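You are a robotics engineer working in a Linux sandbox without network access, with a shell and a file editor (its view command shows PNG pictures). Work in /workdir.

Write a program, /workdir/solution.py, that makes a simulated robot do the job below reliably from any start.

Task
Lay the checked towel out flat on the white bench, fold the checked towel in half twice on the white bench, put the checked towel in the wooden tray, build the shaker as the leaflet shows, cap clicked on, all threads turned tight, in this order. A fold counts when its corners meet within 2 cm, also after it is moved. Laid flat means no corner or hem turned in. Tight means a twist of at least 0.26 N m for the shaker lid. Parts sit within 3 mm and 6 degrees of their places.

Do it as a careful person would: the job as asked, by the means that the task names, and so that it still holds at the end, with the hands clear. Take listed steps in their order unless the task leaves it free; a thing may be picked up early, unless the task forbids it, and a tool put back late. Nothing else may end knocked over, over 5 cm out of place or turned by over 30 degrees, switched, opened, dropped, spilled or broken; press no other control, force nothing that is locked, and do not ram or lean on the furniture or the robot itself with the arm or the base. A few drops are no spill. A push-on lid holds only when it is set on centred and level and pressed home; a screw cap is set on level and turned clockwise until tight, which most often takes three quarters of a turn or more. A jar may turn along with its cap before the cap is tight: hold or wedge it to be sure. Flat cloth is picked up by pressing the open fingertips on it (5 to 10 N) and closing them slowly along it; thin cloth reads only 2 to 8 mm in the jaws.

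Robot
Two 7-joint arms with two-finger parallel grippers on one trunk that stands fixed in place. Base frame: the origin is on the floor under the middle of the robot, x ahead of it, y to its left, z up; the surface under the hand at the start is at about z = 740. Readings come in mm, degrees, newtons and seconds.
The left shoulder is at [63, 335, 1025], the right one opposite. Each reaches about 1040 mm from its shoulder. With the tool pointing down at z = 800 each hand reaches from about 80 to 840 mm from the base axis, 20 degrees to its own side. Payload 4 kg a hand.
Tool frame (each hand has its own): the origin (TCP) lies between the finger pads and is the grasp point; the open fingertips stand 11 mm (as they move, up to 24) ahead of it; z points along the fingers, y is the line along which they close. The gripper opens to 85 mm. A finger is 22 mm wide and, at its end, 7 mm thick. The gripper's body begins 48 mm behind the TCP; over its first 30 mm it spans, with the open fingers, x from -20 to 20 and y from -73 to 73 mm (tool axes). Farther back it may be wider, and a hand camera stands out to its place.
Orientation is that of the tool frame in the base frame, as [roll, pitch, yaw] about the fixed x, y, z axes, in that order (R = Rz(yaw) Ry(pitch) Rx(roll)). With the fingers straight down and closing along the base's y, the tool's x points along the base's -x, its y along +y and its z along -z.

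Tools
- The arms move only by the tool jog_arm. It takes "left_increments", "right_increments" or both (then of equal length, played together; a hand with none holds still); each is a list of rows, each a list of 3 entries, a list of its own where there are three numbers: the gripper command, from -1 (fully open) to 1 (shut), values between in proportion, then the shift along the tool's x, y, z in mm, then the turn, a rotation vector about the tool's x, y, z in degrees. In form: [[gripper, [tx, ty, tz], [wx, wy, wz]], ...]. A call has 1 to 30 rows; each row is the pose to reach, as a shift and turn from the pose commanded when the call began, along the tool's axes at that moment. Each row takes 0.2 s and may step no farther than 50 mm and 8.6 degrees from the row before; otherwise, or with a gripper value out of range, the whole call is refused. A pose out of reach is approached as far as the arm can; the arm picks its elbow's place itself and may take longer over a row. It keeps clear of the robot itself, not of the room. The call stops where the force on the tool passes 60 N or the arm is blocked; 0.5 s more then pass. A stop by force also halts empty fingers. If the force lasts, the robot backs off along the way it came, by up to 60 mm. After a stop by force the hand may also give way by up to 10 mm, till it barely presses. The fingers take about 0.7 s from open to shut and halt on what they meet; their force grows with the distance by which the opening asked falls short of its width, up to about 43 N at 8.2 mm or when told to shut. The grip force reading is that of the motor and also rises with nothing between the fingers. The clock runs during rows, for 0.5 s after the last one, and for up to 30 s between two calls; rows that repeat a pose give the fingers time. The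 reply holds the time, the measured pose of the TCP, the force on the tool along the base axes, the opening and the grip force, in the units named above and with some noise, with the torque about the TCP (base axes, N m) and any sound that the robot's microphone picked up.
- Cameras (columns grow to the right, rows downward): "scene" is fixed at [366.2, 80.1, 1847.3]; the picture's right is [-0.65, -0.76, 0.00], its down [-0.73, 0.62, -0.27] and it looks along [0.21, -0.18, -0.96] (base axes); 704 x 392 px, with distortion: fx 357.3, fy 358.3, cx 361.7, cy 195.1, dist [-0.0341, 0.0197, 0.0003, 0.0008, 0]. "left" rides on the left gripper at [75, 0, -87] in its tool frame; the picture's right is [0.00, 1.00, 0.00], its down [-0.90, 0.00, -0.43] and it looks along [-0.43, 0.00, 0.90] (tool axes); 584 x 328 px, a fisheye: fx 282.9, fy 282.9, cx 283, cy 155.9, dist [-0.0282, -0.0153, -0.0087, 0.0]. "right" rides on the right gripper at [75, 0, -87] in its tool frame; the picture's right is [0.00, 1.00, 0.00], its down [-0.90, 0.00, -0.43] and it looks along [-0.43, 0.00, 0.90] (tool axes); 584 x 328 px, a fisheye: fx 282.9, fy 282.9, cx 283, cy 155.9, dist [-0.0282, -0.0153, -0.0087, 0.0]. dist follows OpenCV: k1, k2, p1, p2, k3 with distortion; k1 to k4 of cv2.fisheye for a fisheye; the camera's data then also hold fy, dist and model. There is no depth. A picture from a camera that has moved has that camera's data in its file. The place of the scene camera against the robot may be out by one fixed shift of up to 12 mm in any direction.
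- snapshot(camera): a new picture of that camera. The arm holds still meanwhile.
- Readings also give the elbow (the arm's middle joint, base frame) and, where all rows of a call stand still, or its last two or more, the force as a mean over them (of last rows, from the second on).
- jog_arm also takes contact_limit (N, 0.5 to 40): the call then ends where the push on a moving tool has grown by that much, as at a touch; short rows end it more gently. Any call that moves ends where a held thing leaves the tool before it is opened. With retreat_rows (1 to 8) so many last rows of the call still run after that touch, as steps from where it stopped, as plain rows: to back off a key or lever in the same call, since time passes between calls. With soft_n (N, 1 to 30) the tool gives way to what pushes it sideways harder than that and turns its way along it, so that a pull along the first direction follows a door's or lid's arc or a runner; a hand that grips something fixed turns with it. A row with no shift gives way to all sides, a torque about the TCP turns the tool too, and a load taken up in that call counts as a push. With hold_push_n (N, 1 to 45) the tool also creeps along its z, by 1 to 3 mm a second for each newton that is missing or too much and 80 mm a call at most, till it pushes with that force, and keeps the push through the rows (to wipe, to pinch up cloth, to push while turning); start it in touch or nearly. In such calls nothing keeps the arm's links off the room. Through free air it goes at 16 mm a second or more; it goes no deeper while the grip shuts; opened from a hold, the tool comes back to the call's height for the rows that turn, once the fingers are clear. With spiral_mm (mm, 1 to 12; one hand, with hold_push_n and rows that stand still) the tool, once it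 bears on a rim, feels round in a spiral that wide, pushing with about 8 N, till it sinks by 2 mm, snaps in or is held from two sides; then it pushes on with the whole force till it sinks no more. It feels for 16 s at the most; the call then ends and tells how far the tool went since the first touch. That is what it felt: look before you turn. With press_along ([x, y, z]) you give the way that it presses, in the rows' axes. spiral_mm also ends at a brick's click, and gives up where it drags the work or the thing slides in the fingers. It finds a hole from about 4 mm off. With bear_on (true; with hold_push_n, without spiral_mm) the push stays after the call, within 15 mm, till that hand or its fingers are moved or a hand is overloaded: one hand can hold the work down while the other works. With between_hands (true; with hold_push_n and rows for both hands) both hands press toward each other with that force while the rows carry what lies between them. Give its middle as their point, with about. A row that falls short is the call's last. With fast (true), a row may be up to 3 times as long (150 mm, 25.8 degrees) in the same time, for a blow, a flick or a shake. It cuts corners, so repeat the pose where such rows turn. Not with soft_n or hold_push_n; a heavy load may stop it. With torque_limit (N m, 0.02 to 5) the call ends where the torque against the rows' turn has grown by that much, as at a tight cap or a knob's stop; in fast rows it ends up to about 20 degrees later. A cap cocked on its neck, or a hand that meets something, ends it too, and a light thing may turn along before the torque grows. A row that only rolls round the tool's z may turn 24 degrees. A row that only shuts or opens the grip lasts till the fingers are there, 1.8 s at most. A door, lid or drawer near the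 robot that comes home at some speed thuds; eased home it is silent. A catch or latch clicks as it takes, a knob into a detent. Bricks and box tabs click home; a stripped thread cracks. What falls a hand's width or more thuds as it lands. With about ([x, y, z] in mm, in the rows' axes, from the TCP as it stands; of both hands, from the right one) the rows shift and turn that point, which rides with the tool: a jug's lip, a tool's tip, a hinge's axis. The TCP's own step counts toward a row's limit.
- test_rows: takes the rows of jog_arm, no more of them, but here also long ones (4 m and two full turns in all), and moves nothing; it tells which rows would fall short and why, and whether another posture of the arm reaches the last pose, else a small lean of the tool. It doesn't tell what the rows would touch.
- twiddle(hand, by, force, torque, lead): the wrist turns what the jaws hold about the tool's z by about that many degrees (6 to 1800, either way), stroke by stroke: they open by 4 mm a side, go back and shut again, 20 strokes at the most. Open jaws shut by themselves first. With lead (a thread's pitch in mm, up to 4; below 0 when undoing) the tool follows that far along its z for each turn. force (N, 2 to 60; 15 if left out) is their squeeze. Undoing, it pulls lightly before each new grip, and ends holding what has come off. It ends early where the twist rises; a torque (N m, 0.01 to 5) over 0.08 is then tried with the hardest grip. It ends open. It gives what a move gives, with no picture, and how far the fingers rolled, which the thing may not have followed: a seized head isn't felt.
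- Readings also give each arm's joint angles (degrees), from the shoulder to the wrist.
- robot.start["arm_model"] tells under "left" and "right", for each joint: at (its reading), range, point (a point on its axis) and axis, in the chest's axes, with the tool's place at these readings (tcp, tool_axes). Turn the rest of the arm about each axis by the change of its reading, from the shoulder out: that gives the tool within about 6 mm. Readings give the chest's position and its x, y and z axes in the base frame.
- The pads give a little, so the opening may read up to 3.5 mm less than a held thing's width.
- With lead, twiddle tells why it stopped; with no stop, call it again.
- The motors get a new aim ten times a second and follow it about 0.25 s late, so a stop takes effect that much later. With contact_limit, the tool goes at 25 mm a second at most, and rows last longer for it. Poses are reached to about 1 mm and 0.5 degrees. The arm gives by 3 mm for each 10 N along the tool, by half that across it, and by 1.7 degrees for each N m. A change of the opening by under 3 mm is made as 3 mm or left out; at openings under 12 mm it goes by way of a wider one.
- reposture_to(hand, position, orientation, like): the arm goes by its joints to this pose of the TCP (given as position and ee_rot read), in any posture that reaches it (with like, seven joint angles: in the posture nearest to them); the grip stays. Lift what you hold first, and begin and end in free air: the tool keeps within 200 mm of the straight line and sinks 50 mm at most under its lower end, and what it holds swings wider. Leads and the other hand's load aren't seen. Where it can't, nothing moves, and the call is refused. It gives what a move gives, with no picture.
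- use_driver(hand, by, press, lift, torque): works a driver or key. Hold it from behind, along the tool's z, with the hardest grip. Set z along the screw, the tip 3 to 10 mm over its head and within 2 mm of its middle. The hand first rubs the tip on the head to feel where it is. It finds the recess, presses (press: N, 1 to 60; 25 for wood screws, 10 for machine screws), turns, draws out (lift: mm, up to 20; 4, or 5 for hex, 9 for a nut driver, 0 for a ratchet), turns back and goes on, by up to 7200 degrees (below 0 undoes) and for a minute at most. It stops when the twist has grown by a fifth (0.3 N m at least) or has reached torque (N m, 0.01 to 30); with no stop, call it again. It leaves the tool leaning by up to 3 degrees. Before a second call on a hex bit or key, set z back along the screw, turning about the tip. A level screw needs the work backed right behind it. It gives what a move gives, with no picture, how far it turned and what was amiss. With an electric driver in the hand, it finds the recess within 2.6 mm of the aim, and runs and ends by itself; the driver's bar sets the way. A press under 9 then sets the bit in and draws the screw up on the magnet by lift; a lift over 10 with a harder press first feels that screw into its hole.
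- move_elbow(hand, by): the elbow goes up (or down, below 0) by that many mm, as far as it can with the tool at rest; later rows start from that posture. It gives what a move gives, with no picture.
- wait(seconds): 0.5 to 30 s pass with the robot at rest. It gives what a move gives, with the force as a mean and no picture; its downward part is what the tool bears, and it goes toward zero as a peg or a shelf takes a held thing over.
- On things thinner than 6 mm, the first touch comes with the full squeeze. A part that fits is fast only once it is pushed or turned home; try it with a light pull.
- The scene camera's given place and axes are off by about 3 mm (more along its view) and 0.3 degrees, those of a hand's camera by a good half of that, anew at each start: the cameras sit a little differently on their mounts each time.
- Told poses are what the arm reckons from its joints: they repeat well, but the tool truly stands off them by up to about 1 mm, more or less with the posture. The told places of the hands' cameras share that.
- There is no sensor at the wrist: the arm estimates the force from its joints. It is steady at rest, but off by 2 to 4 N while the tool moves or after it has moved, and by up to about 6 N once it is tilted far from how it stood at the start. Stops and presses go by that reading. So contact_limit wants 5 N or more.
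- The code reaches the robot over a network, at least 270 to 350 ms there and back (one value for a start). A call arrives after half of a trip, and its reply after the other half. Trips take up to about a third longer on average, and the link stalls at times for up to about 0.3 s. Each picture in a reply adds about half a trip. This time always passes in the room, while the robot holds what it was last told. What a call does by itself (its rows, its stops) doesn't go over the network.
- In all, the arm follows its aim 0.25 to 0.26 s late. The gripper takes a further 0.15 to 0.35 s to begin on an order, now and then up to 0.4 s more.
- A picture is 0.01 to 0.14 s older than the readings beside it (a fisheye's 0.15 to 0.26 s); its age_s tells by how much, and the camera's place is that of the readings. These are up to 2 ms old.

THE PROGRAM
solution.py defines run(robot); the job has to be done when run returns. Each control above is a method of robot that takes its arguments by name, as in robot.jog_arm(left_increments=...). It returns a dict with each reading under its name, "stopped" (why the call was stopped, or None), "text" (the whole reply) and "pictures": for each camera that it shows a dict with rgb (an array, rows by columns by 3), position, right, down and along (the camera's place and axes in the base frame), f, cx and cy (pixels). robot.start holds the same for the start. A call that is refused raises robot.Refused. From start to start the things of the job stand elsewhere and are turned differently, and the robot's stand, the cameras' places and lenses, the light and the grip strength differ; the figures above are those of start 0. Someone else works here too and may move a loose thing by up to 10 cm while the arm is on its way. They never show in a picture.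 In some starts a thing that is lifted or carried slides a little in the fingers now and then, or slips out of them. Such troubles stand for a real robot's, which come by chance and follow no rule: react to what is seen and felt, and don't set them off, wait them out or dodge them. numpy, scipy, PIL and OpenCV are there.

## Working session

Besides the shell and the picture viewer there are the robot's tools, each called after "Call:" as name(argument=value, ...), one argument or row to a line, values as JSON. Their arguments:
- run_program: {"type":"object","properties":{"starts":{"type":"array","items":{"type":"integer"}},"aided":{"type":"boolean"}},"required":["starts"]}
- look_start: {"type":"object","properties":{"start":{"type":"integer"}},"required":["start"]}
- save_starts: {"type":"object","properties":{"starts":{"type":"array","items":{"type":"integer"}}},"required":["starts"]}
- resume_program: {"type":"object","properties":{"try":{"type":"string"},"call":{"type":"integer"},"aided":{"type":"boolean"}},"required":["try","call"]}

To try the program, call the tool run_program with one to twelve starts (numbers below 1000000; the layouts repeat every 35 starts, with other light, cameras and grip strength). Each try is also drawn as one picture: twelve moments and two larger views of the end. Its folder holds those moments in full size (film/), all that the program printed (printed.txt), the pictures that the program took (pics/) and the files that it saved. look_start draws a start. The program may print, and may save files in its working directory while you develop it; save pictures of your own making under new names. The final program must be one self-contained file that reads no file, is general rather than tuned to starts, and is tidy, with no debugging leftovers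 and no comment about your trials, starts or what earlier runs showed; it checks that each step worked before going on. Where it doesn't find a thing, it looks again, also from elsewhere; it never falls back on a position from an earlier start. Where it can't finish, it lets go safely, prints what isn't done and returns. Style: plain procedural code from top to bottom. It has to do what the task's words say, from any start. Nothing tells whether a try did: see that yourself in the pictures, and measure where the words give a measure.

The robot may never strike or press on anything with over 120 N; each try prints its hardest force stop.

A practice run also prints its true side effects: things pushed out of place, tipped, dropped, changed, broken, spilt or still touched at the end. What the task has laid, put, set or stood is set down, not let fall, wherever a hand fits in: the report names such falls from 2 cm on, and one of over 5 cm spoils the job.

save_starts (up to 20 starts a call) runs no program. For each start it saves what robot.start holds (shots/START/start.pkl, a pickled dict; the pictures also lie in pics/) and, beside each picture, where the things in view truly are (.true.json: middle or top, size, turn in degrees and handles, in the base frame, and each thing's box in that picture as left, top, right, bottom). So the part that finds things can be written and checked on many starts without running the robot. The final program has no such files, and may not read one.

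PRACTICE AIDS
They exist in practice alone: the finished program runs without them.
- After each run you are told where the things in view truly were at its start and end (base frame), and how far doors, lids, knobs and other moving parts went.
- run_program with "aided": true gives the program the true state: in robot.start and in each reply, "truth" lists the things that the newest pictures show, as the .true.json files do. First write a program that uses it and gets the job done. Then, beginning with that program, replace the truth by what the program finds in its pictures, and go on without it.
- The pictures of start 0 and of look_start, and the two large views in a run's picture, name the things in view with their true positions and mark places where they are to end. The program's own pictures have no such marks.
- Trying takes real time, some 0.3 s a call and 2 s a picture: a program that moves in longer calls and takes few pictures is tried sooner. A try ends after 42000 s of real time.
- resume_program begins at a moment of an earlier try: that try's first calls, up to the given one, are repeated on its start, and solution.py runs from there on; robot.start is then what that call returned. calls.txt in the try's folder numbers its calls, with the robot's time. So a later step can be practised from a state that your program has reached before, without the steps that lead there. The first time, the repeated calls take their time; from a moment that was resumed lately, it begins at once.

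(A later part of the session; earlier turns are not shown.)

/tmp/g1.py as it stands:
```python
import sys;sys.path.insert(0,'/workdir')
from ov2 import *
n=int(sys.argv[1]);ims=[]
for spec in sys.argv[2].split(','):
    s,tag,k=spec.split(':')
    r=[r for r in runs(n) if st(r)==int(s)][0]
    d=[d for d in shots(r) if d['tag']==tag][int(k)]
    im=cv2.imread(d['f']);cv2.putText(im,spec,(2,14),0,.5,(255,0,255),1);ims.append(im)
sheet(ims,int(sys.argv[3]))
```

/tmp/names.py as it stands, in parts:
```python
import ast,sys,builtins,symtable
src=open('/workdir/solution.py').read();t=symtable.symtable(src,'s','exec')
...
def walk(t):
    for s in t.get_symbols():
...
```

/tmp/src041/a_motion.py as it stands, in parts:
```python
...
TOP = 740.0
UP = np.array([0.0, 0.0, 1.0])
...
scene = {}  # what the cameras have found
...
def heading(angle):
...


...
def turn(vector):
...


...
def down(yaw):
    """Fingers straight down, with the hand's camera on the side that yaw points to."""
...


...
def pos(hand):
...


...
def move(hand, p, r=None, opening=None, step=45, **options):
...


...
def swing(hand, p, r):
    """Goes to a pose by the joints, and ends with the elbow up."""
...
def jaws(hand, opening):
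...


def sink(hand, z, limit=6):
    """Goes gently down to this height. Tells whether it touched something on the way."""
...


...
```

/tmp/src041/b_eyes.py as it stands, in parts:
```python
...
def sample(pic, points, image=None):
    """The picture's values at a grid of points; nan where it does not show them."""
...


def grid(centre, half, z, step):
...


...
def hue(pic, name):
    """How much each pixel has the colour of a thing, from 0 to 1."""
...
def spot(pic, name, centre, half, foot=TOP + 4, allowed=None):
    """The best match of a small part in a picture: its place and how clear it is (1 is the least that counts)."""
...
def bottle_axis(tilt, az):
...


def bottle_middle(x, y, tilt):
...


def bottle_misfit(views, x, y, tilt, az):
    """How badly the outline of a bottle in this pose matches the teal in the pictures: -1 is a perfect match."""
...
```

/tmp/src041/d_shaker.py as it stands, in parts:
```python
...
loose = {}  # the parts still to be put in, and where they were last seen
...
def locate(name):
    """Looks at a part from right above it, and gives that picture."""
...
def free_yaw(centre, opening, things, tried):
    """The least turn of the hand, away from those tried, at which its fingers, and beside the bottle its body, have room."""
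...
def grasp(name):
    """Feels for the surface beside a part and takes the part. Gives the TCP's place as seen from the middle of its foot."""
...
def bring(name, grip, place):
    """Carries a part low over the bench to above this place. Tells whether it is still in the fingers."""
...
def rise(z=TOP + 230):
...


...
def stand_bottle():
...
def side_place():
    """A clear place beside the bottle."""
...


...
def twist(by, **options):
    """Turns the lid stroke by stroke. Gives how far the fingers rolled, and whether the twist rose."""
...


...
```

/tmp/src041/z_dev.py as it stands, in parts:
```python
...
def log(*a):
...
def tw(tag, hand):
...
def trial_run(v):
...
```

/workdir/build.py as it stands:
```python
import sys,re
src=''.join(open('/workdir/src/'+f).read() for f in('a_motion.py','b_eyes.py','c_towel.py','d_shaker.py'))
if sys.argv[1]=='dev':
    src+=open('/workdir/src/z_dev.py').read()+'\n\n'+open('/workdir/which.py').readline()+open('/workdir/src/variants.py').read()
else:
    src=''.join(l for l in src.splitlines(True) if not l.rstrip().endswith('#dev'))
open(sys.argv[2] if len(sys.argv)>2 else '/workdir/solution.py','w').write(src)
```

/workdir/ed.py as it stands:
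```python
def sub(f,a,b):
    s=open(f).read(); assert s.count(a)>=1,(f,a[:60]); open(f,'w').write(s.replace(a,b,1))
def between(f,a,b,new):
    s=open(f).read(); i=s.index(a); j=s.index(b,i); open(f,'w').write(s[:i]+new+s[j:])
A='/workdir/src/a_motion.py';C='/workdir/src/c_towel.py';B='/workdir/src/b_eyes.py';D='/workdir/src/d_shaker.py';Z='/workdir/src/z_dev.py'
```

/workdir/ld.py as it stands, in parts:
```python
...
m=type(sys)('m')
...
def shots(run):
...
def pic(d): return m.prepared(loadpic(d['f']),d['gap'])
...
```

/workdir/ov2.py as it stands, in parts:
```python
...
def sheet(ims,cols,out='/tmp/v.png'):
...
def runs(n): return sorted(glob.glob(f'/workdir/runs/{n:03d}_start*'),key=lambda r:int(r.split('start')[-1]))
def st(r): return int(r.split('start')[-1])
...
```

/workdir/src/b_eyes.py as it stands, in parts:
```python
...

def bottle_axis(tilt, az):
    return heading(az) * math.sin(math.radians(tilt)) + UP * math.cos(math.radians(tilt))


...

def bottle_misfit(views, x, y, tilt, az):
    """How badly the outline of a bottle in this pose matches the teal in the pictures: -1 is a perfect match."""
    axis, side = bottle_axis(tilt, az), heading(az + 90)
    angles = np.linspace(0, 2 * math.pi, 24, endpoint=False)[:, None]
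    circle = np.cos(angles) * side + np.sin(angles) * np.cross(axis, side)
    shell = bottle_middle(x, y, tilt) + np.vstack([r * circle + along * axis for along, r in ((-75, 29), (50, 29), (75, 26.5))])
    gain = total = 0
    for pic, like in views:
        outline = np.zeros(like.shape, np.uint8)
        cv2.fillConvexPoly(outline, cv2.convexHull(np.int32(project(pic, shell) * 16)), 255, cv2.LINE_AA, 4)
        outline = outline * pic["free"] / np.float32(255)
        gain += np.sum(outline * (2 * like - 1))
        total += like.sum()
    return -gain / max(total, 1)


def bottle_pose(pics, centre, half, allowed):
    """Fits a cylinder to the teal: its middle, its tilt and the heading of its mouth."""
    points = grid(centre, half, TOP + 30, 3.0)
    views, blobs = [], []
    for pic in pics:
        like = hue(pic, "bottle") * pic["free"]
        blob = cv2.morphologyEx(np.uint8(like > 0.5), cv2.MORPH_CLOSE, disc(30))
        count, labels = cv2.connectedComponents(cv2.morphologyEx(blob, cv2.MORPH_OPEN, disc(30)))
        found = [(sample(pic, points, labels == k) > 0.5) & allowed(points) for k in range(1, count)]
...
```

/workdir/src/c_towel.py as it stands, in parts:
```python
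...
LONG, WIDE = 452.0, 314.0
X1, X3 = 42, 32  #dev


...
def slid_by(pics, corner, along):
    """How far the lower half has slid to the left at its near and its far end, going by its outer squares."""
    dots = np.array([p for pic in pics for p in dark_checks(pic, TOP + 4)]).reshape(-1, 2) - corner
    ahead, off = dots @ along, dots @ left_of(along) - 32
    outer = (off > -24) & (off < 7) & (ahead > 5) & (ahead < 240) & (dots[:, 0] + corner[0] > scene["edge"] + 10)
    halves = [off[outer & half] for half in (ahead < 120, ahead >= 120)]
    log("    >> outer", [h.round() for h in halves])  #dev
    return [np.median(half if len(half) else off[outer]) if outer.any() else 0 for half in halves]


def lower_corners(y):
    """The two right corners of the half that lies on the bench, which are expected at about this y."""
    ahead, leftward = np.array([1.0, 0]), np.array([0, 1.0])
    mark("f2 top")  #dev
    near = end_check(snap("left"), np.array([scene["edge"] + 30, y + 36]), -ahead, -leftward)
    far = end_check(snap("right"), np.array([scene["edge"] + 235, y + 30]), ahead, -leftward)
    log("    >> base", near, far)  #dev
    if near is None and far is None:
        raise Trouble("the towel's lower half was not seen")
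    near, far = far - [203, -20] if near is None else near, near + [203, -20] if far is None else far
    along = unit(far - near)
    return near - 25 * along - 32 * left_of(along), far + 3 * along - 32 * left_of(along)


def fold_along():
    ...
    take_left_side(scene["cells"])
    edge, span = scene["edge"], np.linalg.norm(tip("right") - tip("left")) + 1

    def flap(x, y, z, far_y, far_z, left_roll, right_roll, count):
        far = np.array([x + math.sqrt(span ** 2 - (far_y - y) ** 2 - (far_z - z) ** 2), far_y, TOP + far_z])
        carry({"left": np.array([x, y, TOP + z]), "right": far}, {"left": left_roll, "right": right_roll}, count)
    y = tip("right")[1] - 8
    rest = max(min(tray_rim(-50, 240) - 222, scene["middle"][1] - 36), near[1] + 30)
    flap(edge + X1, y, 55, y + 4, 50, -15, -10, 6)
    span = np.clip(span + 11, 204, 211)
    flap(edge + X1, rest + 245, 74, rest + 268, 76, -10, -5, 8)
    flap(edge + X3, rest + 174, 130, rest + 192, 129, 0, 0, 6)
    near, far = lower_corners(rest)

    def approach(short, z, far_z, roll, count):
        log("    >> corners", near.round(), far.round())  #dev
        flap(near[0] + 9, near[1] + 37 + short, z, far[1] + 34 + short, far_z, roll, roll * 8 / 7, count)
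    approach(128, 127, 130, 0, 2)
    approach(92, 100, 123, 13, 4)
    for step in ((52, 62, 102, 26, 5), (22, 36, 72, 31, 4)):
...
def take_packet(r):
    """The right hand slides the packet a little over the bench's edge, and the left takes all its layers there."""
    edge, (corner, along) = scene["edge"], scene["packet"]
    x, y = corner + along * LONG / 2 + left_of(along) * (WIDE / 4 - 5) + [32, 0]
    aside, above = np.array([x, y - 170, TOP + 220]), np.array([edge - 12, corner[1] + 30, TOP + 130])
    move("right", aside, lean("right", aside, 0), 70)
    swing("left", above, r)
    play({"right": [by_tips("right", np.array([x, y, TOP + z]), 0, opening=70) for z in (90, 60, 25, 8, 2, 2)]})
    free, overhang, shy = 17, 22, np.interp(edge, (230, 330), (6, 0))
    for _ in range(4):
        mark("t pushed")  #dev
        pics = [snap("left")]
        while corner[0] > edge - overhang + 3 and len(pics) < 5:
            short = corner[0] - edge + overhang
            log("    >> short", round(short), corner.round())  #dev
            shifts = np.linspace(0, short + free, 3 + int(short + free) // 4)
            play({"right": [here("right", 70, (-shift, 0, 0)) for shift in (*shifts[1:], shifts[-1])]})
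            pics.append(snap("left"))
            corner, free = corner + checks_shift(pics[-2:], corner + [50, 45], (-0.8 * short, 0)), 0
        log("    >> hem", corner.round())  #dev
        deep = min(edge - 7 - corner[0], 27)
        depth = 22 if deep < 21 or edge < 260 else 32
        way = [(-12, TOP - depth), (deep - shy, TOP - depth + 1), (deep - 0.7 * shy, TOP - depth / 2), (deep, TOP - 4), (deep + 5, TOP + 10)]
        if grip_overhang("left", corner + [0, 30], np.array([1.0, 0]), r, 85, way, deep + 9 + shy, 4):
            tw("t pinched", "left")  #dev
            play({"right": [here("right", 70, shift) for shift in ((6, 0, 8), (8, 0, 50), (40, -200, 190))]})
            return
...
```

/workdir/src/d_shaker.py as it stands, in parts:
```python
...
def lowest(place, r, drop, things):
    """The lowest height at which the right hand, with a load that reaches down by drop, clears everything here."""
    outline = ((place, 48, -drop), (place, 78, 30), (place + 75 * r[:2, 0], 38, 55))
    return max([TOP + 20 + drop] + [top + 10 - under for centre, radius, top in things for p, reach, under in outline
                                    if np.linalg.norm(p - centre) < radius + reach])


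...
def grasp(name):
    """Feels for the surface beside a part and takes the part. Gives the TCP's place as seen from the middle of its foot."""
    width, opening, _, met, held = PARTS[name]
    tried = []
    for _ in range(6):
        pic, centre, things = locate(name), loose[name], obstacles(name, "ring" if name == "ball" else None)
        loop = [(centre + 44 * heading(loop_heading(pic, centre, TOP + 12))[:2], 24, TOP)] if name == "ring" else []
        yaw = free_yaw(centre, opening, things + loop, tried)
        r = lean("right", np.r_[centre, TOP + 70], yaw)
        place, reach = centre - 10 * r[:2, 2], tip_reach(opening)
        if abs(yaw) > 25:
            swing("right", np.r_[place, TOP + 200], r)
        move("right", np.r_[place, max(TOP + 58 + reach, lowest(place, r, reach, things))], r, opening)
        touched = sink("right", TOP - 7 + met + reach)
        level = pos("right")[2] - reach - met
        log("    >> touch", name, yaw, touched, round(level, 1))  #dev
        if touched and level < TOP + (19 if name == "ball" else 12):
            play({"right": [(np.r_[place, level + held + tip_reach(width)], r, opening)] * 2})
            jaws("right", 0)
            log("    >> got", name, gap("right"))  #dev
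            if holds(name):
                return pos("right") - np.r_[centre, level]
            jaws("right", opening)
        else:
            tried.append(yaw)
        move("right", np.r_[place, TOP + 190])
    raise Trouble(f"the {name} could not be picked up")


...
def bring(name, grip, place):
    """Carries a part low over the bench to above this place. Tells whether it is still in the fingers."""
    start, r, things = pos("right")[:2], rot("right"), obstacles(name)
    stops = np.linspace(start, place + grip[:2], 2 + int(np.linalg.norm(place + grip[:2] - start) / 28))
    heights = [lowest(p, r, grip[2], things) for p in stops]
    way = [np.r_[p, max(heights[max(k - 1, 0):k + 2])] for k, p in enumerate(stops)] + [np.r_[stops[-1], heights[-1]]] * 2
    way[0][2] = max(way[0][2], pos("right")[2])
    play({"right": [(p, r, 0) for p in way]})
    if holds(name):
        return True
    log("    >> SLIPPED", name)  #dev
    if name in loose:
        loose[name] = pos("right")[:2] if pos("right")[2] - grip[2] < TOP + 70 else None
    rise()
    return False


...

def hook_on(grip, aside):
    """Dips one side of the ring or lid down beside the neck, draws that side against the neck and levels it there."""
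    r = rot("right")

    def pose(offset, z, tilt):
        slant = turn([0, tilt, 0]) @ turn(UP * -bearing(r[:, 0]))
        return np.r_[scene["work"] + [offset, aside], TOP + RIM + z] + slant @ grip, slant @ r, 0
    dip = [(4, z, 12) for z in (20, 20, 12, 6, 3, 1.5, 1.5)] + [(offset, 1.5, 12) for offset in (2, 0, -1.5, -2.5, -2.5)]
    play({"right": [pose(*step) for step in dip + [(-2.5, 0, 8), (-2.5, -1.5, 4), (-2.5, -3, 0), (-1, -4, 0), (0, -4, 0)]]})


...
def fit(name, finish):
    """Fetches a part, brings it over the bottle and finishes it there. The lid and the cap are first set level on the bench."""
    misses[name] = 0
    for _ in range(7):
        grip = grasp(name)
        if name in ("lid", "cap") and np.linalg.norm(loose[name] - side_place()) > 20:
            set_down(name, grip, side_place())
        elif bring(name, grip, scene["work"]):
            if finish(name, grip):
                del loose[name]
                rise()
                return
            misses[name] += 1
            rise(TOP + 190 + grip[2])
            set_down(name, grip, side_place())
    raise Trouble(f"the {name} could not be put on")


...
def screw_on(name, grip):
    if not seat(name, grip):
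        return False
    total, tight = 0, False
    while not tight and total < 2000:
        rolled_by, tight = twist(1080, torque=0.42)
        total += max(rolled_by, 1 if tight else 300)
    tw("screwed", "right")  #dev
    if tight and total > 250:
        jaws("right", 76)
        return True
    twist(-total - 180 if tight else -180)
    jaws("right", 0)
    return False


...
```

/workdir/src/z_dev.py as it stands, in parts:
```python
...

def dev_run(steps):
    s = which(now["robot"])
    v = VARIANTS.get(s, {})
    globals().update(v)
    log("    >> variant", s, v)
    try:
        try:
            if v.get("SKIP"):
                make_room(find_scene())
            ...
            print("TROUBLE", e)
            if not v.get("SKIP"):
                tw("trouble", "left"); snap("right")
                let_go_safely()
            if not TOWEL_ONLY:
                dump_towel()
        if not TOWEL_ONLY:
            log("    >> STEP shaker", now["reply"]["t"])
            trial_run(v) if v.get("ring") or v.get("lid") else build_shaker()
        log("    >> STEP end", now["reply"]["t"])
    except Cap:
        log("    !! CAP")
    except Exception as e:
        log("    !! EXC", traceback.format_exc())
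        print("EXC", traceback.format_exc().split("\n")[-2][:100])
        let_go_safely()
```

```bash
cd /workdir; for r in runs/0[2-4]*; do if [ -f $r/log.txt ]; then n=$(grep -c "left the tool" $r/log.txt); if [ $n -gt 0 ]; then echo "$r sh=$(grep -c 'STEP shaker' $r/log.txt)"; grep "left the tool" $r/log.txt | sed -E 's/F \[.*\] gap/gap/; s/q \[.*el \[[^]]*\]//' | cut -c1-170 | head -4; fi; fi; done | tail -120
```

```text
runs/022_start11 sh=0
61 t 208.4 w1876 l [503.6, -120.8, 767.2] [-169.8, 29.4, 94.8] gap 6.5 0.0  stopped in row 1 (left hand): the held thing left the tool; the commanded pose is now the meas
61 t 208.4 w1876 r [505.9, -277.1, 770.0] [-169.5, 29.7, 95.3] gap 5.5 0.5  stopped in row 1 (left hand): the held thing left the tool; the commanded pose is now the meas
runs/022_start2 sh=0
51 t 145.4 w1085 l [622.8, -115.7, 766.7] [-170.3, 29.7, 94.9] gap 2.1 32.4  stopped in row 3 (right hand): the held thing left the tool; the commanded pose is now the me
51 t 145.4 w1085 r [624.1, -271.1, 770.8] [-170.2, 29.6, 95.1] gap 2.1 29.4  stopped in row 3 (right hand): the held thing left the tool; the commanded pose is now the me
runs/022_start20 sh=0
55 t 151.4 w1109 l [468.6, -77.3, 766.8] [-170.0, 29.5, 94.8] gap 2.0 31.8  stopped in row 3 (right hand): the held thing left the tool; the commanded pose is now the mea
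55 t 151.4 w1109 r [467.8, -232.6, 772.6] [-170.2, 29.7, 95.0] gap 2.0 31.9  stopped in row 3 (right hand): the held thing left the tool; the commanded pose is now the me
runs/025_start20 sh=0
50 t 138.4 w1089 r [412.3, -12.9, 766.7] [176.0, 0.2, -0.9] gap 12.5 1.6  stopped in row 9 (right hand): the held thing left the tool; the commanded pose is now the measu
runs/027_start16 sh=0
21 t 58.3 w345 r [580.2, -159.1, 895.3] [179.8, 0.0, 0.1] gap 14.7 2.0  stopped in row 13 (right hand): the held thing left the tool; the commanded pose is now the measur
66 t 142.5 w683 r [537.9, -307.4, 923.1] [179.9, 0.0, -0.2] gap 0.0 20.7  stopped in row 14 (right hand): the held thing left the tool; the commanded pose is now the meas
runs/027_start3 sh=0
21 t 61.0 w305 r [598.1, -161.0, 913.1] [179.6, 0.2, -0.3] gap 0.0 19.3  stopped in row 11 (right hand): the held thing left the tool; the commanded pose is now the measu
runs/029_start24 sh=0
56 t 143.1 w1225 r [445.5, -12.4, 765.8] [174.2, 0.0, 6.1] gap 13.2 0.5  stopped in row 10 (right hand): the held thing left the tool; the commanded pose is now the measu
58 t 151.4 w1355 r [445.6, -11.9, 769.6] [174.1, 0.0, 6.1] gap 1.7 34.6  stopped in row 2 (right hand): the held thing left the tool; the commanded pose is now the measur
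runs/030_start11 sh=1
183 t 445.4 r [612.7, -341.3, 782.8] [180, 0, 0] gap 42.0 1.9  set_down/bring stopped in row 14 (right hand): the held thing left the tool; the commanded pose is now the 
runs/030_start16 sh=1
133 t 313.6 r [622.2, -310.0, 781.0] [180, 0, 0] gap 4.8 2.1  set_down/bring stopped in row 13 (right hand): the held thing left the tool; the commanded pose is now the m
runs/030_start3 sh=1
181 t 459.7 r [685.9, -210.0, 807.9] [180, 1, 0] gap 0.0 32.5  set_down/bring stopped in row 10 (right hand): the held thing left the tool; the commanded pose is now the 
runs/032_start2 sh=0
92 t 291.6 l [772.5, -72.5, 832.3] [-163, -8, -94] gap 0.0 24.5  drape/sweep stopped in row 5 (left hand): the held thing left the tool; the commanded pose is now the mea
92 t 291.6 r [754.4, -349.2, 843.6] [-180, 0, 87] gap 2.5 32.7  drape/sweep stopped in row 5 (left hand): the held thing left the tool; the commanded pose is now the meas
130 t 416.6 l [782.9, -48.3, 766.1] [-163, -9, -91] gap 0.0 23.0  pinch/clamp stopped in row 3 (left hand): the held thing left the tool; the commanded pose is now the me
130 t 416.6 r [771.3, -341.3, 771.1] [180, 0, 90] gap 1.5 32.8  pinch/clamp stopped in row 3 (left hand): the held thing left the tool; the commanded pose is now the meas
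runs/033_start20 sh=0
69 t 175.3 r [430.1, 1.1, 766.0] [175, 0, -2] gap 12.7 0.4  scoop/bear stopped in row 10 (right hand): the held thing left the tool; the commanded pose is now the measure
runs/034_start2 sh=0
86 t 228.9 l [603.4, -34.1, 849.2] [-180, 0, -90] gap 0.0 26.3  drape/sweep stopped in row 5 (left hand): the held thing left the tool; the commanded pose is now the meas
86 t 228.9 r [602.8, -317.3, 850.9] [-180, 0, 90] gap 3.2 32.7  drape/sweep stopped in row 5 (left hand): the held thing left the tool; the commanded pose is now the meas
runs/034_start20 sh=0
84 t 202.2 r [418.5, -11.9, 765.5] [174, 0, -2] gap 0.0 25.5  scoop/clamp stopped in row 3 (right hand): the held thing left the tool; the commanded pose is now the measu
runs/034_start32 sh=0
45 t 129.3 l [568.4, 85.1, 766.0] [-180, 0, -90] gap 16.6 0.6  pinch/bear stopped in row 9 (right hand): the held thing left the tool; the commanded pose is now the measu
45 t 129.3 r [569.9, -184.2, 765.9] [180, 0, 90] gap 18.4 0.2  pinch/bear stopped in row 9 (right hand): the held thing left the tool; the commanded pose is now the measu
runs/037_start1048 sh=1
124 t 297.7 r [649.9, -255.9, 946.8] [180, 0, 0] gap 20.3 1.5  fit/bring stopped in row 7 (right hand): the held thing left the tool; the commanded pose is now the measur
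runs/037_start2 sh=0
76 t 193.7 r [576.6, -48.7, 765.1] [176, 0, -1] gap 12.0 0.1  scoop/bear stopped in row 10 (right hand): the held thing left the tool; the commanded pose is now the measu
runs/039_start1033 sh=1
237 t 608.6 r [668.6, -206.4, 790.5] [180, 0, 0] gap 0.0 0.1  set_down/bring stopped in row 6 (right hand): the held thing left the tool; the commanded pose is now the me
runs/040_start1022 sh=1
210 t 473.1 r [692.1, -194.3, 786.2] [-180, 0, 0] gap 0.0 28.9  set_down/bring stopped in row 14 (right hand): the held thing left the tool; the commanded pose is now the
211 t 474.2 r [692.1, -193.9, 819.9] [-180, 0, 0] gap 0.0 31.4  bring/rise stopped in row 2 (right hand): the held thing left the tool; the commanded pose is now the meas
runs/040_start1042 sh=1
73 t 185.8 r [565.3, 96.2, 767.4] [174, 0, -1] gap 14.7 3.7  scoop/bear stopped in row 10 (right hand): the held thing left the tool; the commanded pose is now the measur
```

```bash
cd /workdir; cat > /tmp/ed42.py <<'E'
import sys;sys.path.insert(0,'/workdir')
from ed import *
sub(C,'X1, X3 = 42, 32  #dev\n','')
sub(C,'flap(edge + X1, y, 55','flap(edge + 12, y, 55')
sub(C,'flap(edge + X1, rest','flap(edge + 12, rest')
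sub(C,'flap(edge + X3, rest','flap(edge + 14, rest')
between(C,'    outer = (off > -24)','def lower_corners','''    shown = (abs(off) < 24) & (ahead > 5) & (ahead < 240) & (dots[:, 0] + corner[0] > scene["edge"] + 10)
    outer = shown & ~(shown & (abs(ahead - ahead[:, None]) < 15) & (off < off[:, None] - 10)).any(1)
    halves = [(np.median(ahead[half]), np.median(off[half])) for half in (outer & (ahead < 120), outer & (ahead >= 120)) if half.any()]
    log("    >> outer", np.round(halves).tolist())  #dev
    if len(halves) == 2 and halves[1][0] - halves[0][0] > 100:
        return np.polyval(np.polyfit(*np.transpose(halves), 1), (0, LONG / 2))
    return [np.median(off[outer]) if outer.any() else 0] * 2


''')
sub(C,'near[1] + 37 + short, z, far[1] + 34 + short','near[1] + 40 + short, z, far[1] + 32 + short')
sub(C,'free, overhang, shy = 17, 22,','free, overhang, shy = 22, 22,')
sub(C,'''len(pics) < 5:
            short = corner[0] - edge + overhang
''','''len(pics) < 9:
            short = min(corner[0] - edge + overhang, 22)
''')
sub(C,'(-0.8 * short, 0)), 0','(-0.5 * short - 2, 0)), 0')
sub(D,'return max([TOP + 20 + drop]','return max([TOP + 15 + drop]')
sub(D,'max(k - 1, 0):k + 2]','max(k - 1, 0):k + 3]')
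sub(D,'- start) / 28))','- start) / 22))')
between(D,'    total, tight = 0, False\n','    tw("screwed"','''    seated, total = pos("right"), 0
    for _ in range(2):
        rolled_by, tight = twist(1080, torque=0.42)
        total += rolled_by
        if tight:
            break
        move("right", seated)
''')
E
python3 /tmp/ed42.py; grep -nE "snap|AT cap" runs/039_start1033/log.txt | grep -A1 "close cap" | cut -c1-120 | head -30; python3 /tmp/g1.py 39 "1033:close cap:0,1033:close cap:1,1033:close cap:2,1033:close cap:3" 2
```

```text
826:232 snap right 85.0 close cap
834:   AT cap [646.0, -280.0, 758.0] 0 -90.0 [748.0, 768.0]
847:240 snap right 85.0 close cap
855:   AT cap [663.0, -217.0, 753.0] 88 -18.0 [736.0, 771.0]
867:248 snap right 85.0 close cap
875:   AT cap [664.0, -218.0, 753.0] 88 -7.0 [736.0, 771.0]
887:256 snap right 85.0 close cap
895:   AT cap [664.0, -218.0, 753.0] 88 -7.0 [736.0, 771.0]
907:264 snap right 85.0 close cap
915:   AT cap [664.0, -218.0, 753.0] 88 -7.0 [736.0, 771.0]
927:272 snap right 85.0 close cap
935:   AT cap [664.0, -218.0, 753.0] 88 -7.0 [736.0, 771.0]
947:280 snap right 85.0 close cap
955:   AT cap [664.0, -219.0, 753.0] 88 -7.0 [736.0, 771.0]
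```

View /tmp/v.png

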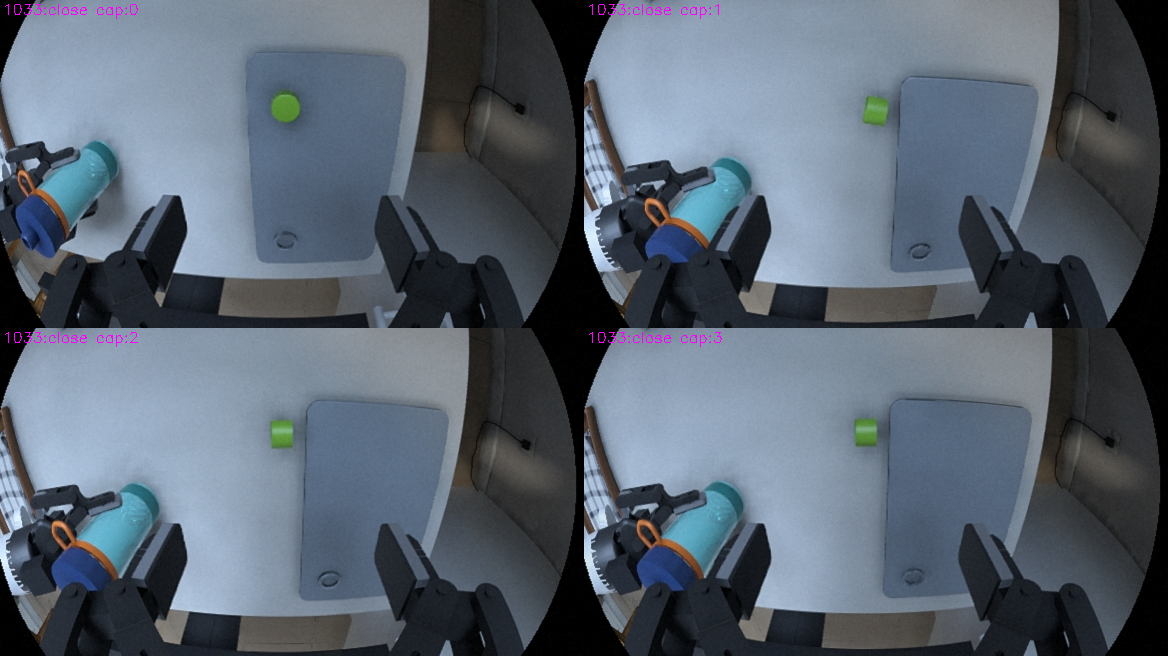

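```bash
cd /workdir; cat > /tmp/ed42b.py <<'E'
import sys;sys.path.insert(0,'/workdir')
from ed import *
between(B,'def bottle_misfit','    gain = total = 0','''def outline_misfit(views, middle, tilt, az, rings):
    """How badly the outline of a round thing, with rings at (along, radius), matches its colour in the pictures: -1 is a perfect match."""
    axis, side = tilted(tilt, az), heading(az + 90)
    angles = np.linspace(0, 2 * math.pi, 24, endpoint=False)[:, None]
    circle = np.cos(angles) * side + np.sin(angles) * np.cross(axis, side)
    shell = middle + np.vstack([r * circle + along * axis for along, r in rings])
''')
sub(B,'''def bottle_pose(''','''def bottle_misfit(views, x, y, tilt, az):
    return outline_misfit(views, bottle_middle(x, y, tilt), tilt, az, ((-75, 29), (50, 29), (75, 26.5)))


def cap_pose(pic, place):
    """The cap's tilt (0, 90 or, with its dark hollow showing, 180) and the heading of its axis."""
    views, middle = [(pic, hue(pic, "cap"))], np.r_[place, TOP + 14]
    poses = [(0, 0)] + [(90, az) for az in range(-90, 90, 10)]
    tilt, az = min(poses, key=lambda pose: outline_misfit(views, middle, *pose, ((-10, 13.4), (10, 13.4))))
    inner, rim = (np.median(sample(pic, np.array([[middle + 10 * UP + r * heading(a) for a in range(0, 360, 15)]]))[..., 1]) for r in (5, 11.5))
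    log("    >> cap pose", tilt, az, round(float(inner / rim), 2))  #dev
    return 180 if tilt == 0 and inner < 0.8 * rim else tilt, az


def bottle_pose(''')
for f in (B,D):
    s=open(f).read().replace('bottle_axis(','tilted(');open(f,'w').write(s)
E
python3 /tmp/ed42b.py; cat > /tmp/m2.py <<'E'
import sys;sys.path.insert(0,'/workdir')
from ov2 import *
m.log=lambda *a:print(*a,end=' ')
for n in (37,39,40):
  for r in runs(n):
    for d in shots(r):
        if d['tag']=='close cap' and 'cap' in d['at']:
            p=pic(d);c=d['at']['cap']
            place,score=m.spot(p,'cap',c[0][:2],60)
            views, middle = [(p, m.hue(p, "cap"))], np.r_[place, 754]
            f=[m.outline_misfit(views, middle, *pose, ((-10, 13.4), (10, 13.4))) for pose in [(0,0)]+[(90,az) for az in range(-90,90,10)]]
            m.cap_pose(p,place);print(n,st(r),c[:3],round(f[0],3),round(min(f[1:]),3))
E
python3 /tmp/m2.py
```

```text
    >> cap pose 90 -60 1.02 39 1018 (array([ 461., -243.,  750.]), 0.0, -18.0) -0.806 -0.811
    >> cap pose 0 0 1.02 39 1018 (array([ 639., -308.,  758.]), 0.0, -18.0) -0.871 -0.831
    >> cap pose 90 -60 1.05 39 1018 (array([ 695., -195.,  750.]), 0.0, -18.0) -0.805 -0.807
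    >> cap pose 0 0 1.07 39 1024 (array([ 554., -414.,  758.]), 0.0, -91.0) -0.856 -0.823
    >> cap pose 90 -60 1.05 39 1024 (array([ 645., -296.,  750.]), 0.0, -91.0) -0.574 -0.627
    >> cap pose 90 60 1.0 39 1025 (array([ 647., -356.,  750.]), 0.0, 178.0) -0.608 -0.622
    >> cap pose 90 -60 1.02 39 1025 (array([ 643., -194.,  750.]), 0.0, 178.0) -0.728 -0.763
    >> cap pose 90 -60 1.03 39 1026 (array([ 663., -490.,  750.]), 0.0, 34.0) -0.357 -0.373
    >> cap pose 90 60 1.05 39 1026 (array([ 644., -291.,  750.]), 0.0, 34.0) -0.454 -0.481
    >> cap pose 0 0 1.03 39 1028 (array([ 296., -473.,  750.]), 0.0, -153.0) -0.83 -0.827
    >> cap pose 90 -60 1.03 39 1028 (array([ 640., -197.,  750.]), 0.0, -153.0) -0.468 -0.492
    >> cap pose 90 -60 1.15 39 1031 (array([ 658., -406.,  754.]), 20.0, 91.0) -0.178 -0.266
    >> cap pose 90 60 1.04 39 1031 (array([ 688., -244.,  750.]), 0.0, 90.0) -0.454 -0.49
    >> cap pose 0 0 1.01 39 1033 (array([ 646., -280.,  758.]), 0.0, -90.0) -0.882 -0.833
    >> cap pose 90 80 1.14 39 1033 (array([ 663., -217.,  753.]), 88.0, -18.0) -0.615 -0.815
    >> cap pose 90 -90 1.18 39 1033 (array([ 664., -218.,  753.]), 88.0, -7.0) -0.501 -0.741
    >> cap pose 90 -90 1.13 39 1033 (array([ 664., -218.,  753.]), 88.0, -7.0) -0.478 -0.72
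    >> cap pose 90 -90 1.17 39 1033 (array([ 664., -218.,  753.]), 88.0, -7.0) -0.561 -0.798
    >> cap pose 90 -90 1.17 39 1033 (array([ 664., -218.,  753.]), 88.0, -7.0) -0.553 -0.79
    >> cap pose 90 -90 1.17 39 1033 (array([ 664., -219.,  753.]), 88.0, -7.0) -0.544 -0.781
    >> cap pose 0 0 1.02 39 1034 (array([ 595., -368.,  758.]), 0.0, -90.0) -0.857 -0.824
    >> cap pose 90 -60 1.03 39 1034 (array([ 694., -243.,  750.]), 0.0, -90.0) -0.492 -0.517
    >> cap pose 0 0 1.03 39 1044 (array([ 810., -362.,  750.]), 0.0, -10.0) -0.373 -0.368
    >> cap pose 90 -50 1.04 39 1044 (array([ 691., -154.,  750.]), 0.0, -9.0) -0.786 -0.804
    >> cap pose 0 0 1.04 40 1015 (array([ 663., -355.,  758.]), 0.0, 114.0) -0.827 -0.818
    >> cap pose 90 -50 1.01 40 1015 (array([ 694., -202.,  750.]), 0.0, 114.0) -0.635 -0.668
    >> cap pose 90 -60 1.06 40 1016 (array([ 748., -433.,  750.]), 0.0, 161.0) -0.564 -0.593
    >> cap pose 90 -60 1.03 40 1016 (array([ 691., -195.,  750.]), 0.0, 161.0) -0.755 -0.791
    >> cap pose 0 0 1.02 40 1022 (array([ 587., -323.,  758.]), 0.0, -90.0) -0.862 -0.834
    >> cap pose 90 -50 1.0 40 1022 (array([ 695., -195.,  750.]), 0.0, -90.0) -0.47 -0.494
    >> cap pose 0 0 1.02 40 1029 (array([ 363., -466.,  750.]), 0.0, 48.0) -0.862 -0.817
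    >> cap pose 90 -60 1.03 40 1029 (array([ 640., -192.,  750.]), 0.0, 48.0) -0.787 -0.8
    >> cap pose 0 0 1.02 40 1030 (array([ 645., -368.,  758.]), 0.0, -90.0) -0.846 -0.828
    >> cap pose 90 -60 1.04 40 1030 (array([ 694., -246.,  750.]), 0.0, -90.0) -0.745 -0.786
    >> cap pose 90 -20 1.04 40 1036 (array([ 518., -518.,  754.]), 21.0, -173.0) -0.791 -0.822
    >> cap pose 90 -70 1.03 40 1036 (array([ 691., -240.,  750.]), 0.0, -180.0) -0.403 -0.441
    >> cap pose 0 0 1.02 40 1037 (array([ 474., -383.,  758.]), 0.0, -126.0) -0.871 -0.834
    >> cap pose 90 -60 1.03 40 1037 (array([ 690., -216.,  750.]), 0.0, -126.0) -0.779 -0.804
    >> cap pose 90 -60 1.02 40 1038 (array([ 348., -431.,  750.]), 0.0, -140.0) -0.768 -0.802
    >> cap pose 90 -60 1.01 40 1038 (array([ 690., -296.,  750.]), 0.0, -140.0) -0.723 -0.772
    >> cap pose 90 -50 1.03 40 1040 (array([ 767., -429.,  750.]), 0.0, 146.0) -0.311 -0.321
    >> cap pose 90 -70 1.04 40 1040 (array([ 691., -247.,  750.]), 0.0, 146.0) -0.732 -0.777
    >> cap pose 0 0 1.05 40 1042 (array([ 828., -359.,  750.]), 0.0, -16.0) -0.407 -0.405
    >> cap pose 90 -60 1.05 40 1042 (array([ 692., -146.,  750.]), 0.0, -15.0) -0.77 -0.802
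    >> cap pose 0 0 1.02 40 1047 (array([ 494., -285.,  758.]), 0.0, -5.0) -0.877 -0.826
    >> cap pose 90 -50 1.03 40 1047 (array([ 693., -145.,  750.]), 0.0, -5.0) -0.782 -0.807
```

```bash
cd /workdir; cat > /tmp/m2.py <<'E'
import sys;sys.path.insert(0,'/workdir')
from ov2 import *
ims=[]
for n in (39,40):
  for r in runs(n):
    for d in shots(r):
        if d['tag']=='close cap' and 'cap' in d['at']:
            p=pic(d);c=d['at']['cap']
            place,score=m.spot(p,'cap',c[0][:2],60)
            pts=m.grid(place,24,754,0.5)
            like=m.sample(p,pts,m.hue(p,'cap'))>0.5
            q=np.float32(pts[like][:,:2])
            _,sides,ang=cv2.minAreaRect(q)
            print(n,st(r),c[:3],np.round(sides,1),round(ang),round(len(q)/4/np.prod(np.add(sides,.5)),2),len(q)//4)
            im=np.uint8(np.clip(np.nan_to_num(m.sample(p,pts))*220,0,255))[::-1,::-1,::-1].copy()
            cv2.drawContours(im,cv2.findContours(np.uint8(like[::-1,::-1]).copy(),0,1)[0],-1,(0,0,255),1);ims.append(im)
sheet(ims,12)
E
python3 /tmp/m2.py
```

```text
39 1018 (array([ 461., -243.,  750.]), 0.0, -18.0) [27.  30.5] 90 0.77 657
39 1018 (array([ 639., -308.,  758.]), 0.0, -18.0) [28. 32.] 90 0.77 717
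39 1018 (array([ 695., -195.,  750.]), 0.0, -18.0) [27. 30.] 90 0.78 650
39 1024 (array([ 554., -414.,  758.]), 0.0, -91.0) [28. 31.] 90 0.77 695
39 1024 (array([ 645., -296.,  750.]), 0.0, -91.0) [25.5 27.5] 90 0.8 583
39 1025 (array([ 647., -356.,  750.]), 0.0, 178.0) [28.3 27.9] 45 0.78 636
39 1025 (array([ 643., -194.,  750.]), 0.0, 178.0) [28.4 27. ] 22 0.77 615
39 1026 (array([ 663., -490.,  750.]), 0.0, 34.0) [29.  26.5] 0 0.78 624
39 1026 (array([ 644., -291.,  750.]), 0.0, 34.0) [26.5 28.5] 90 0.78 612
39 1028 (array([ 296., -473.,  750.]), 0.0, -153.0) [26.5 31.5] 90 0.8 691
39 1028 (array([ 640., -197.,  750.]), 0.0, -153.0) [27.9 27.6] 45 0.78 619
39 1031 (array([ 658., -406.,  754.]), 20.0, 91.0) [21.  27.1] 11 0.7 412
39 1031 (array([ 688., -244.,  750.]), 0.0, 90.0) [26.  28.5] 90 0.79 604
39 1033 (array([ 646., -280.,  758.]), 0.0, -90.0) [28.  31.5] 90 0.78 711
39 1033 (array([ 663., -217.,  753.]), 88.0, -18.0) [22.4 27.4] 81 0.91 578
39 1033 (array([ 664., -218.,  753.]), 88.0, -7.0) [20.5 27. ] 90 0.94 543
39 1033 (array([ 664., -218.,  753.]), 88.0, -7.0) [20.5 27. ] 90 0.93 537
39 1033 (array([ 664., -218.,  753.]), 88.0, -7.0) [21.  27.5] 90 0.93 561
39 1033 (array([ 664., -218.,  753.]), 88.0, -7.0) [21.  27.5] 90 0.93 558
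39 1033 (array([ 664., -219.,  753.]), 88.0, -7.0) [27.  20.5] 0 0.95 550
39 1034 (array([ 595., -368.,  758.]), 0.0, -90.0) [28. 31.] 90 0.78 698
39 1034 (array([ 694., -243.,  750.]), 0.0, -90.0) [26.5 28.5] 90 0.78 609
39 1044 (array([ 810., -362.,  750.]), 0.0, -10.0) [27. 28.] 90 0.78 610
39 1044 (array([ 691., -154.,  750.]), 0.0, -9.0) [27. 29.] 90 0.79 639
40 1015 (array([ 663., -355.,  758.]), 0.0, 114.0) [28.4 29.7] 63 0.79 686
40 1015 (array([ 694., -202.,  750.]), 0.0, 114.0) [27.9 27.2] 45 0.78 615
40 1016 (array([ 748., -433.,  750.]), 0.0, 161.0) [26.5 28.5] 90 0.78 611
40 1016 (array([ 691., -195.,  750.]), 0.0, 161.0) [28.6 27.2] 45 0.77 623
40 1022 (array([ 587., -323.,  758.]), 0.0, -90.0) [29.7 29.7] 45 0.78 710
40 1022 (array([ 695., -195.,  750.]), 0.0, -90.0) [27.6 27.2] 45 0.78 610
40 1029 (array([ 363., -466.,  750.]), 0.0, 48.0) [28.  30.5] 90 0.79 698
40 1029 (array([ 640., -192.,  750.]), 0.0, 48.0) [27. 29.] 90 0.79 644
40 1030 (array([ 645., -368.,  758.]), 0.0, -90.0) [29.7 28.6] 45 0.78 684
40 1030 (array([ 694., -246.,  750.]), 0.0, -90.0) [27.6 27.6] 45 0.78 616
40 1036 (array([ 518., -518.,  754.]), 21.0, -173.0) [32.2 28.4] 63 0.79 742
40 1036 (array([ 691., -240.,  750.]), 0.0, -180.0) [25.5 28.5] 90 0.79 594
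40 1037 (array([ 474., -383.,  758.]), 0.0, -126.0) [28. 31.] 90 0.79 706
40 1037 (array([ 690., -216.,  750.]), 0.0, -126.0) [29.1 27.3] 27 0.78 636
40 1038 (array([ 348., -431.,  750.]), 0.0, -140.0) [26.5 30. ] 90 0.77 637
40 1038 (array([ 690., -296.,  750.]), 0.0, -140.0) [26.  28.5] 90 0.79 603
40 1040 (array([ 767., -429.,  750.]), 0.0, 146.0) [27.3 28. ] 63 0.78 613
40 1040 (array([ 691., -247.,  750.]), 0.0, 146.0) [26.  28.5] 90 0.79 610
40 1042 (array([ 828., -359.,  750.]), 0.0, -16.0) [26.9 27.2] 45 0.79 596
40 1042 (array([ 692., -146.,  750.]), 0.0, -15.0) [26.5 29.5] 90 0.78 632
40 1047 (array([ 494., -285.,  758.]), 0.0, -5.0) [27.5 32. ] 90 0.79 715
40 1047 (array([ 693., -145.,  750.]), 0.0, -5.0) [27.9 27.6] 45 0.79 630
```

View /tmp/v.png

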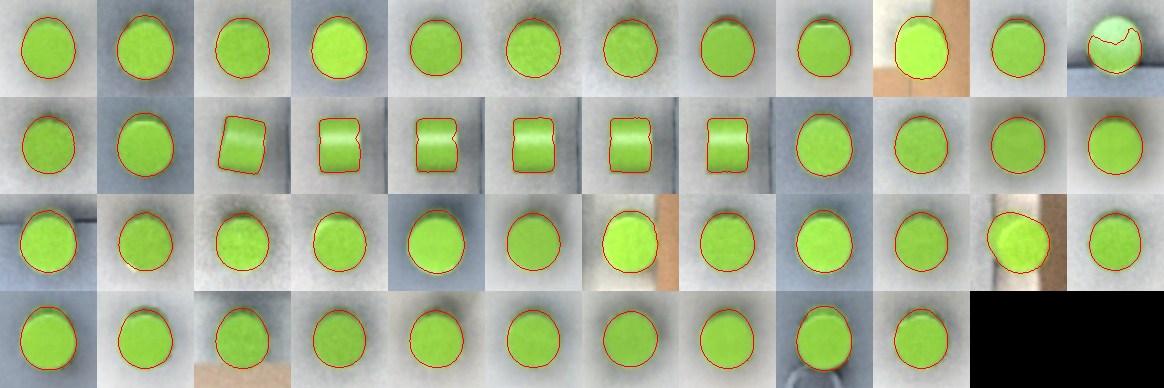

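```bash
cd /workdir; cat > /tmp/ed42c.py <<'E'
import sys;sys.path.insert(0,'/workdir')
from ed import *
between(B,'def outline_misfit','    gain = total = 0','''def bottle_misfit(views, x, y, tilt, az):
    """How badly the outline of a bottle in this pose matches the teal in the pictures: -1 is a perfect match."""
    axis, side = tilted(tilt, az), heading(az + 90)
    angles = np.linspace(0, 2 * math.pi, 24, endpoint=False)[:, None]
    circle = np.cos(angles) * side + np.sin(angles) * np.cross(axis, side)
    shell = bottle_middle(x, y, tilt) + np.vstack([r * circle + along * axis for along, r in ((-75, 29), (50, 29), (75, 26.5))])
''')
s=open(B).read();i=s.rindex('def bottle_misfit');j=s.index('def bottle_pose(');open(B,'w').write(s[:i]+s[j:])
for f in (B,D):
    s=open(f).read().replace('tilted(tilt','bottle_axis(tilt');open(f,'w').write(s)
sub(B,'def bottle_axis(','''def cap_pose(pic, centre):
    """The cap's tilt and the heading of its axis: 90 where its outline is square, 180 where its dark hollow shows."""
    points = grid(centre, 24, TOP + 14, 0.5)
    green = np.float32(points[sample(pic, points, hue(pic, "cap")) > 0.5][:, :2])
    _, (first, second), angle = cv2.minAreaRect(green)
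    shades = sample(pic, np.array([[np.r_[centre, TOP + 20] + r * heading(a) for a in range(0, 360, 15)] for r in (5, 11.5)]))
    inner, rim = np.median(shades[..., 1], 1)
    log("    >> cap pose", round(len(green) / 4 / (first + 0.5) / (second + 0.5), 2), round(first, 1), round(second, 1), round(angle), round(float(inner / rim), 2))  #dev
    if len(green) / 4 > 0.84 * (first + 0.5) * (second + 0.5):
        return 90, (angle + 90 * (first < second)) % 180 - 90
    return 180 * (inner < 0.85 * rim), 0


def bottle_axis(''')
sub(D,'''        yaw = free_yaw(centre, opening, things + loop, tried)
''','''        scene["tilt"], az = cap_pose(pic, centre + scene["bias"]) if name == "cap" else (0, 0)
        yaw = az if scene["tilt"] == 90 else free_yaw(centre, opening, things + loop, tried)
''')
sub(D,'def hook_on(','''def tip_over(grip):
    """Sets the toppled cap down with the end that was under the camera turned up. A few such quarter turns stand it upright."""
    place, r = side_place(), turn(25 * UP) @ turn([0, -68, 0]) @ down(0)
    if bring("cap", grip, place):
        p = np.r_[place, TOP + 70] - 16 * r[:, 2]
        rise(p[2])
        swing("right", p, r)
        sink("right", TOP + 12)
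        tw("tipped", "right")  #dev
        jaws("right", 48)
        move("right", pos("right") - 40 * r[:, 2] + 20 * UP, step=15)
        loose["cap"] = place
        rise()


def hook_on(''')
sub(D,'''    for _ in range(7):
        grip = grasp(name)
        if name in''','''    for _ in range(9):
        grip = grasp(name)
        if scene["tilt"]:
            tip_over(grip)
        elif name in''')
sub(Z,'''def dev_run(steps):''','''def cap_trial():
    stand_bottle()
    for k in range(CAPS):
        grip = grasp("cap")
        log("    >> TILT", scene["tilt"])
        tip_over(grip)
    locate("cap")


def dev_run(steps):''')
sub(Z,'''            trial_run(v) if''','''            cap_trial() if v.get("CAPS") else trial_run(v) if''')
E
python3 /tmp/ed42c.py; grep -n "def bottle_\|def cap_pose\|tilted" src/*.py
cat > src/variants.py <<'E'
CAP = 1e9
TOWEL_ONLY = False
VARIANTS = {s: dict(SKIP=True, CAPS=4) for s in (1, 17)}
E
python3 build.py dev; python3 /tmp/names.py | grep -v unused
```

```text
src/a_motion.py:71:    """Fingers down and tilted as asked, leant further where the wrist would be too far from the shoulder or too near."""
src/b_eyes.py:128:def cap_pose(pic, centre):
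src/b_eyes.py:141:def bottle_axis(tilt, az):
src/b_eyes.py:145:def bottle_middle(x, y, tilt):
src/b_eyes.py:149:def bottle_misfit(views, x, y, tilt, az):
src/b_eyes.py:165:def bottle_pose(pics, centre, half, allowed):
UNDEF cap_trial CAPS
1880 lines, longest 5734
```

Call:
run_program(
  starts=[1,17],
  aided=true,
)

```text
start 1: the program ran to its end; ended at 294 s after 115 calls; force stops 0; side effects: shaker bottle is still touched; picture: runs/042_start1/film.png
truly, at the start (base frame, mm): checked towel middle [604.0, -120.0, 743.0], its own corners [[397.0, 43.0, 744.0], [636.0, -129.0, 743.0], [773.0, -298.0, 741.0], [538.0, -103.0, 742.0]], 57% lying open; white bench top [730.0, 210.0, 740.0], turned -90.0 degrees; linen tray top [607.0, 223.0, 746.0], turned -98.0 degrees; shaker bottle middle [650.0, -398.0, 823.0], turned -90.0 degrees; wire mixing ball middle [470.0, -318.0, 768.0], turned -90.0 degrees; strainer middle [560.0, -318.0, 767.0], turned -90.0 degrees; carry ring middle [558.0, -402.0, 752.0], turned -90.0 degrees; shaker lid middle [446.0, -442.0, 765.0], turned -126.0 degrees; spout cap middle [748.0, -433.0, 750.0], turned 161.0 degrees; grey draining board middle [560.0, -360.0, 746.0], turned -90.0 degrees
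truly, at the end (base frame, mm): checked towel middle [576.0, 219.0, 765.0], its own corners [[576.0, 326.0, 747.0], [596.0, 214.0, 755.0], [587.0, 221.0, 747.0], [587.0, 312.0, 747.0]], 22% lying open; white bench top [730.0, 210.0, 740.0], turned -90.0 degrees; linen tray top [607.0, 223.0, 746.0], turned -98.0 degrees; shaker bottle middle [581.0, -103.0, 815.0], turned -89.0 degrees; wire mixing ball middle [470.0, -318.0, 768.0], turned -90.0 degrees; strainer middle [560.0, -318.0, 767.0], turned -90.0 degrees; carry ring middle [558.0, -402.0, 752.0], turned -90.0 degrees; shaker lid middle [446.0, -442.0, 765.0], turned -126.0 degrees; spout cap middle [685.0, -200.0, 750.0], turned 138.0 degrees; shaker leaflet middle [938.0, -220.0, 873.0], turned -84.0 degrees; grey draining board middle [560.0, -360.0, 746.0], turned -90.0 degrees; wooden tray middle [607.0, 223.0, 752.0], turned -98.0 degrees
TROUBLE skipped

start 17: the program ran to its end; ended at 281 s after 120 calls; force stops 0; side effects: shaker bottle is still touched; picture: runs/042_start17/film.png
truly, at the start (base frame, mm): checked towel middle [454.0, -220.0, 743.0], its own corners [[247.0, -57.0, 744.0], [486.0, -229.0, 743.0], [623.0, -398.0, 741.0], [388.0, -203.0, 742.0]], 57% lying open; white bench top [580.0, 110.0, 740.0], turned -90.0 degrees; linen tray top [469.0, 131.0, 746.0], turned -78.0 degrees; shaker bottle middle [495.0, -505.0, 823.0], turned -90.0 degrees; wire mixing ball middle [315.0, -424.0, 768.0], turned -90.0 degrees; strainer middle [596.0, -502.0, 759.0], turned -90.0 degrees; carry ring middle [404.0, -509.0, 752.0], turned -90.0 degrees; shaker lid middle [307.0, -508.0, 767.0], turned -90.0 degrees; spout cap middle [628.0, -424.0, 750.0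], turned -145.0 degrees; grey draining board middle [405.0, -467.0, 746.0], turned -90.0 degrees; wooden tray middle [469.0, 131.0, 752.0], turned -78.0 degrees
truly, at the end (base frame, mm): checked towel middle [485.0, 139.0, 773.0], its own corners [[435.0, 220.0, 747.0], [488.0, 113.0, 752.0], [477.0, 130.0, 747.0], [461.0, 241.0, 772.0]], 17% lying open; white bench top [580.0, 110.0, 740.0], turned -90.0 degrees; linen tray top [469.0, 131.0, 746.0], turned -78.0 degrees; shaker bottle middle [480.0, -201.0, 815.0], turned -89.0 degrees; wire mixing ball middle [315.0, -424.0, 768.0], turned -90.0 degrees; strainer middle [596.0, -502.0, 759.0], turned -90.0 degrees; carry ring middle [404.0, -509.0, 752.0], turned -90.0 degrees; shaker lid middle [307.0, -508.0, 767.0], turned -90.0 degrees; spout cap middle [582.0, -299.0, 753.0], turned 119.0 degrees; shaker leaflet middle [785.0, -276.0, 873.0], turned -92.0 degrees; grey draining board middle [405.0, -467.0, 746.0], turned -90.0 degrees; wooden tray middle [469.0, 131.0, 752.0], turned -78.0 degrees
TROUBLE skipped
```

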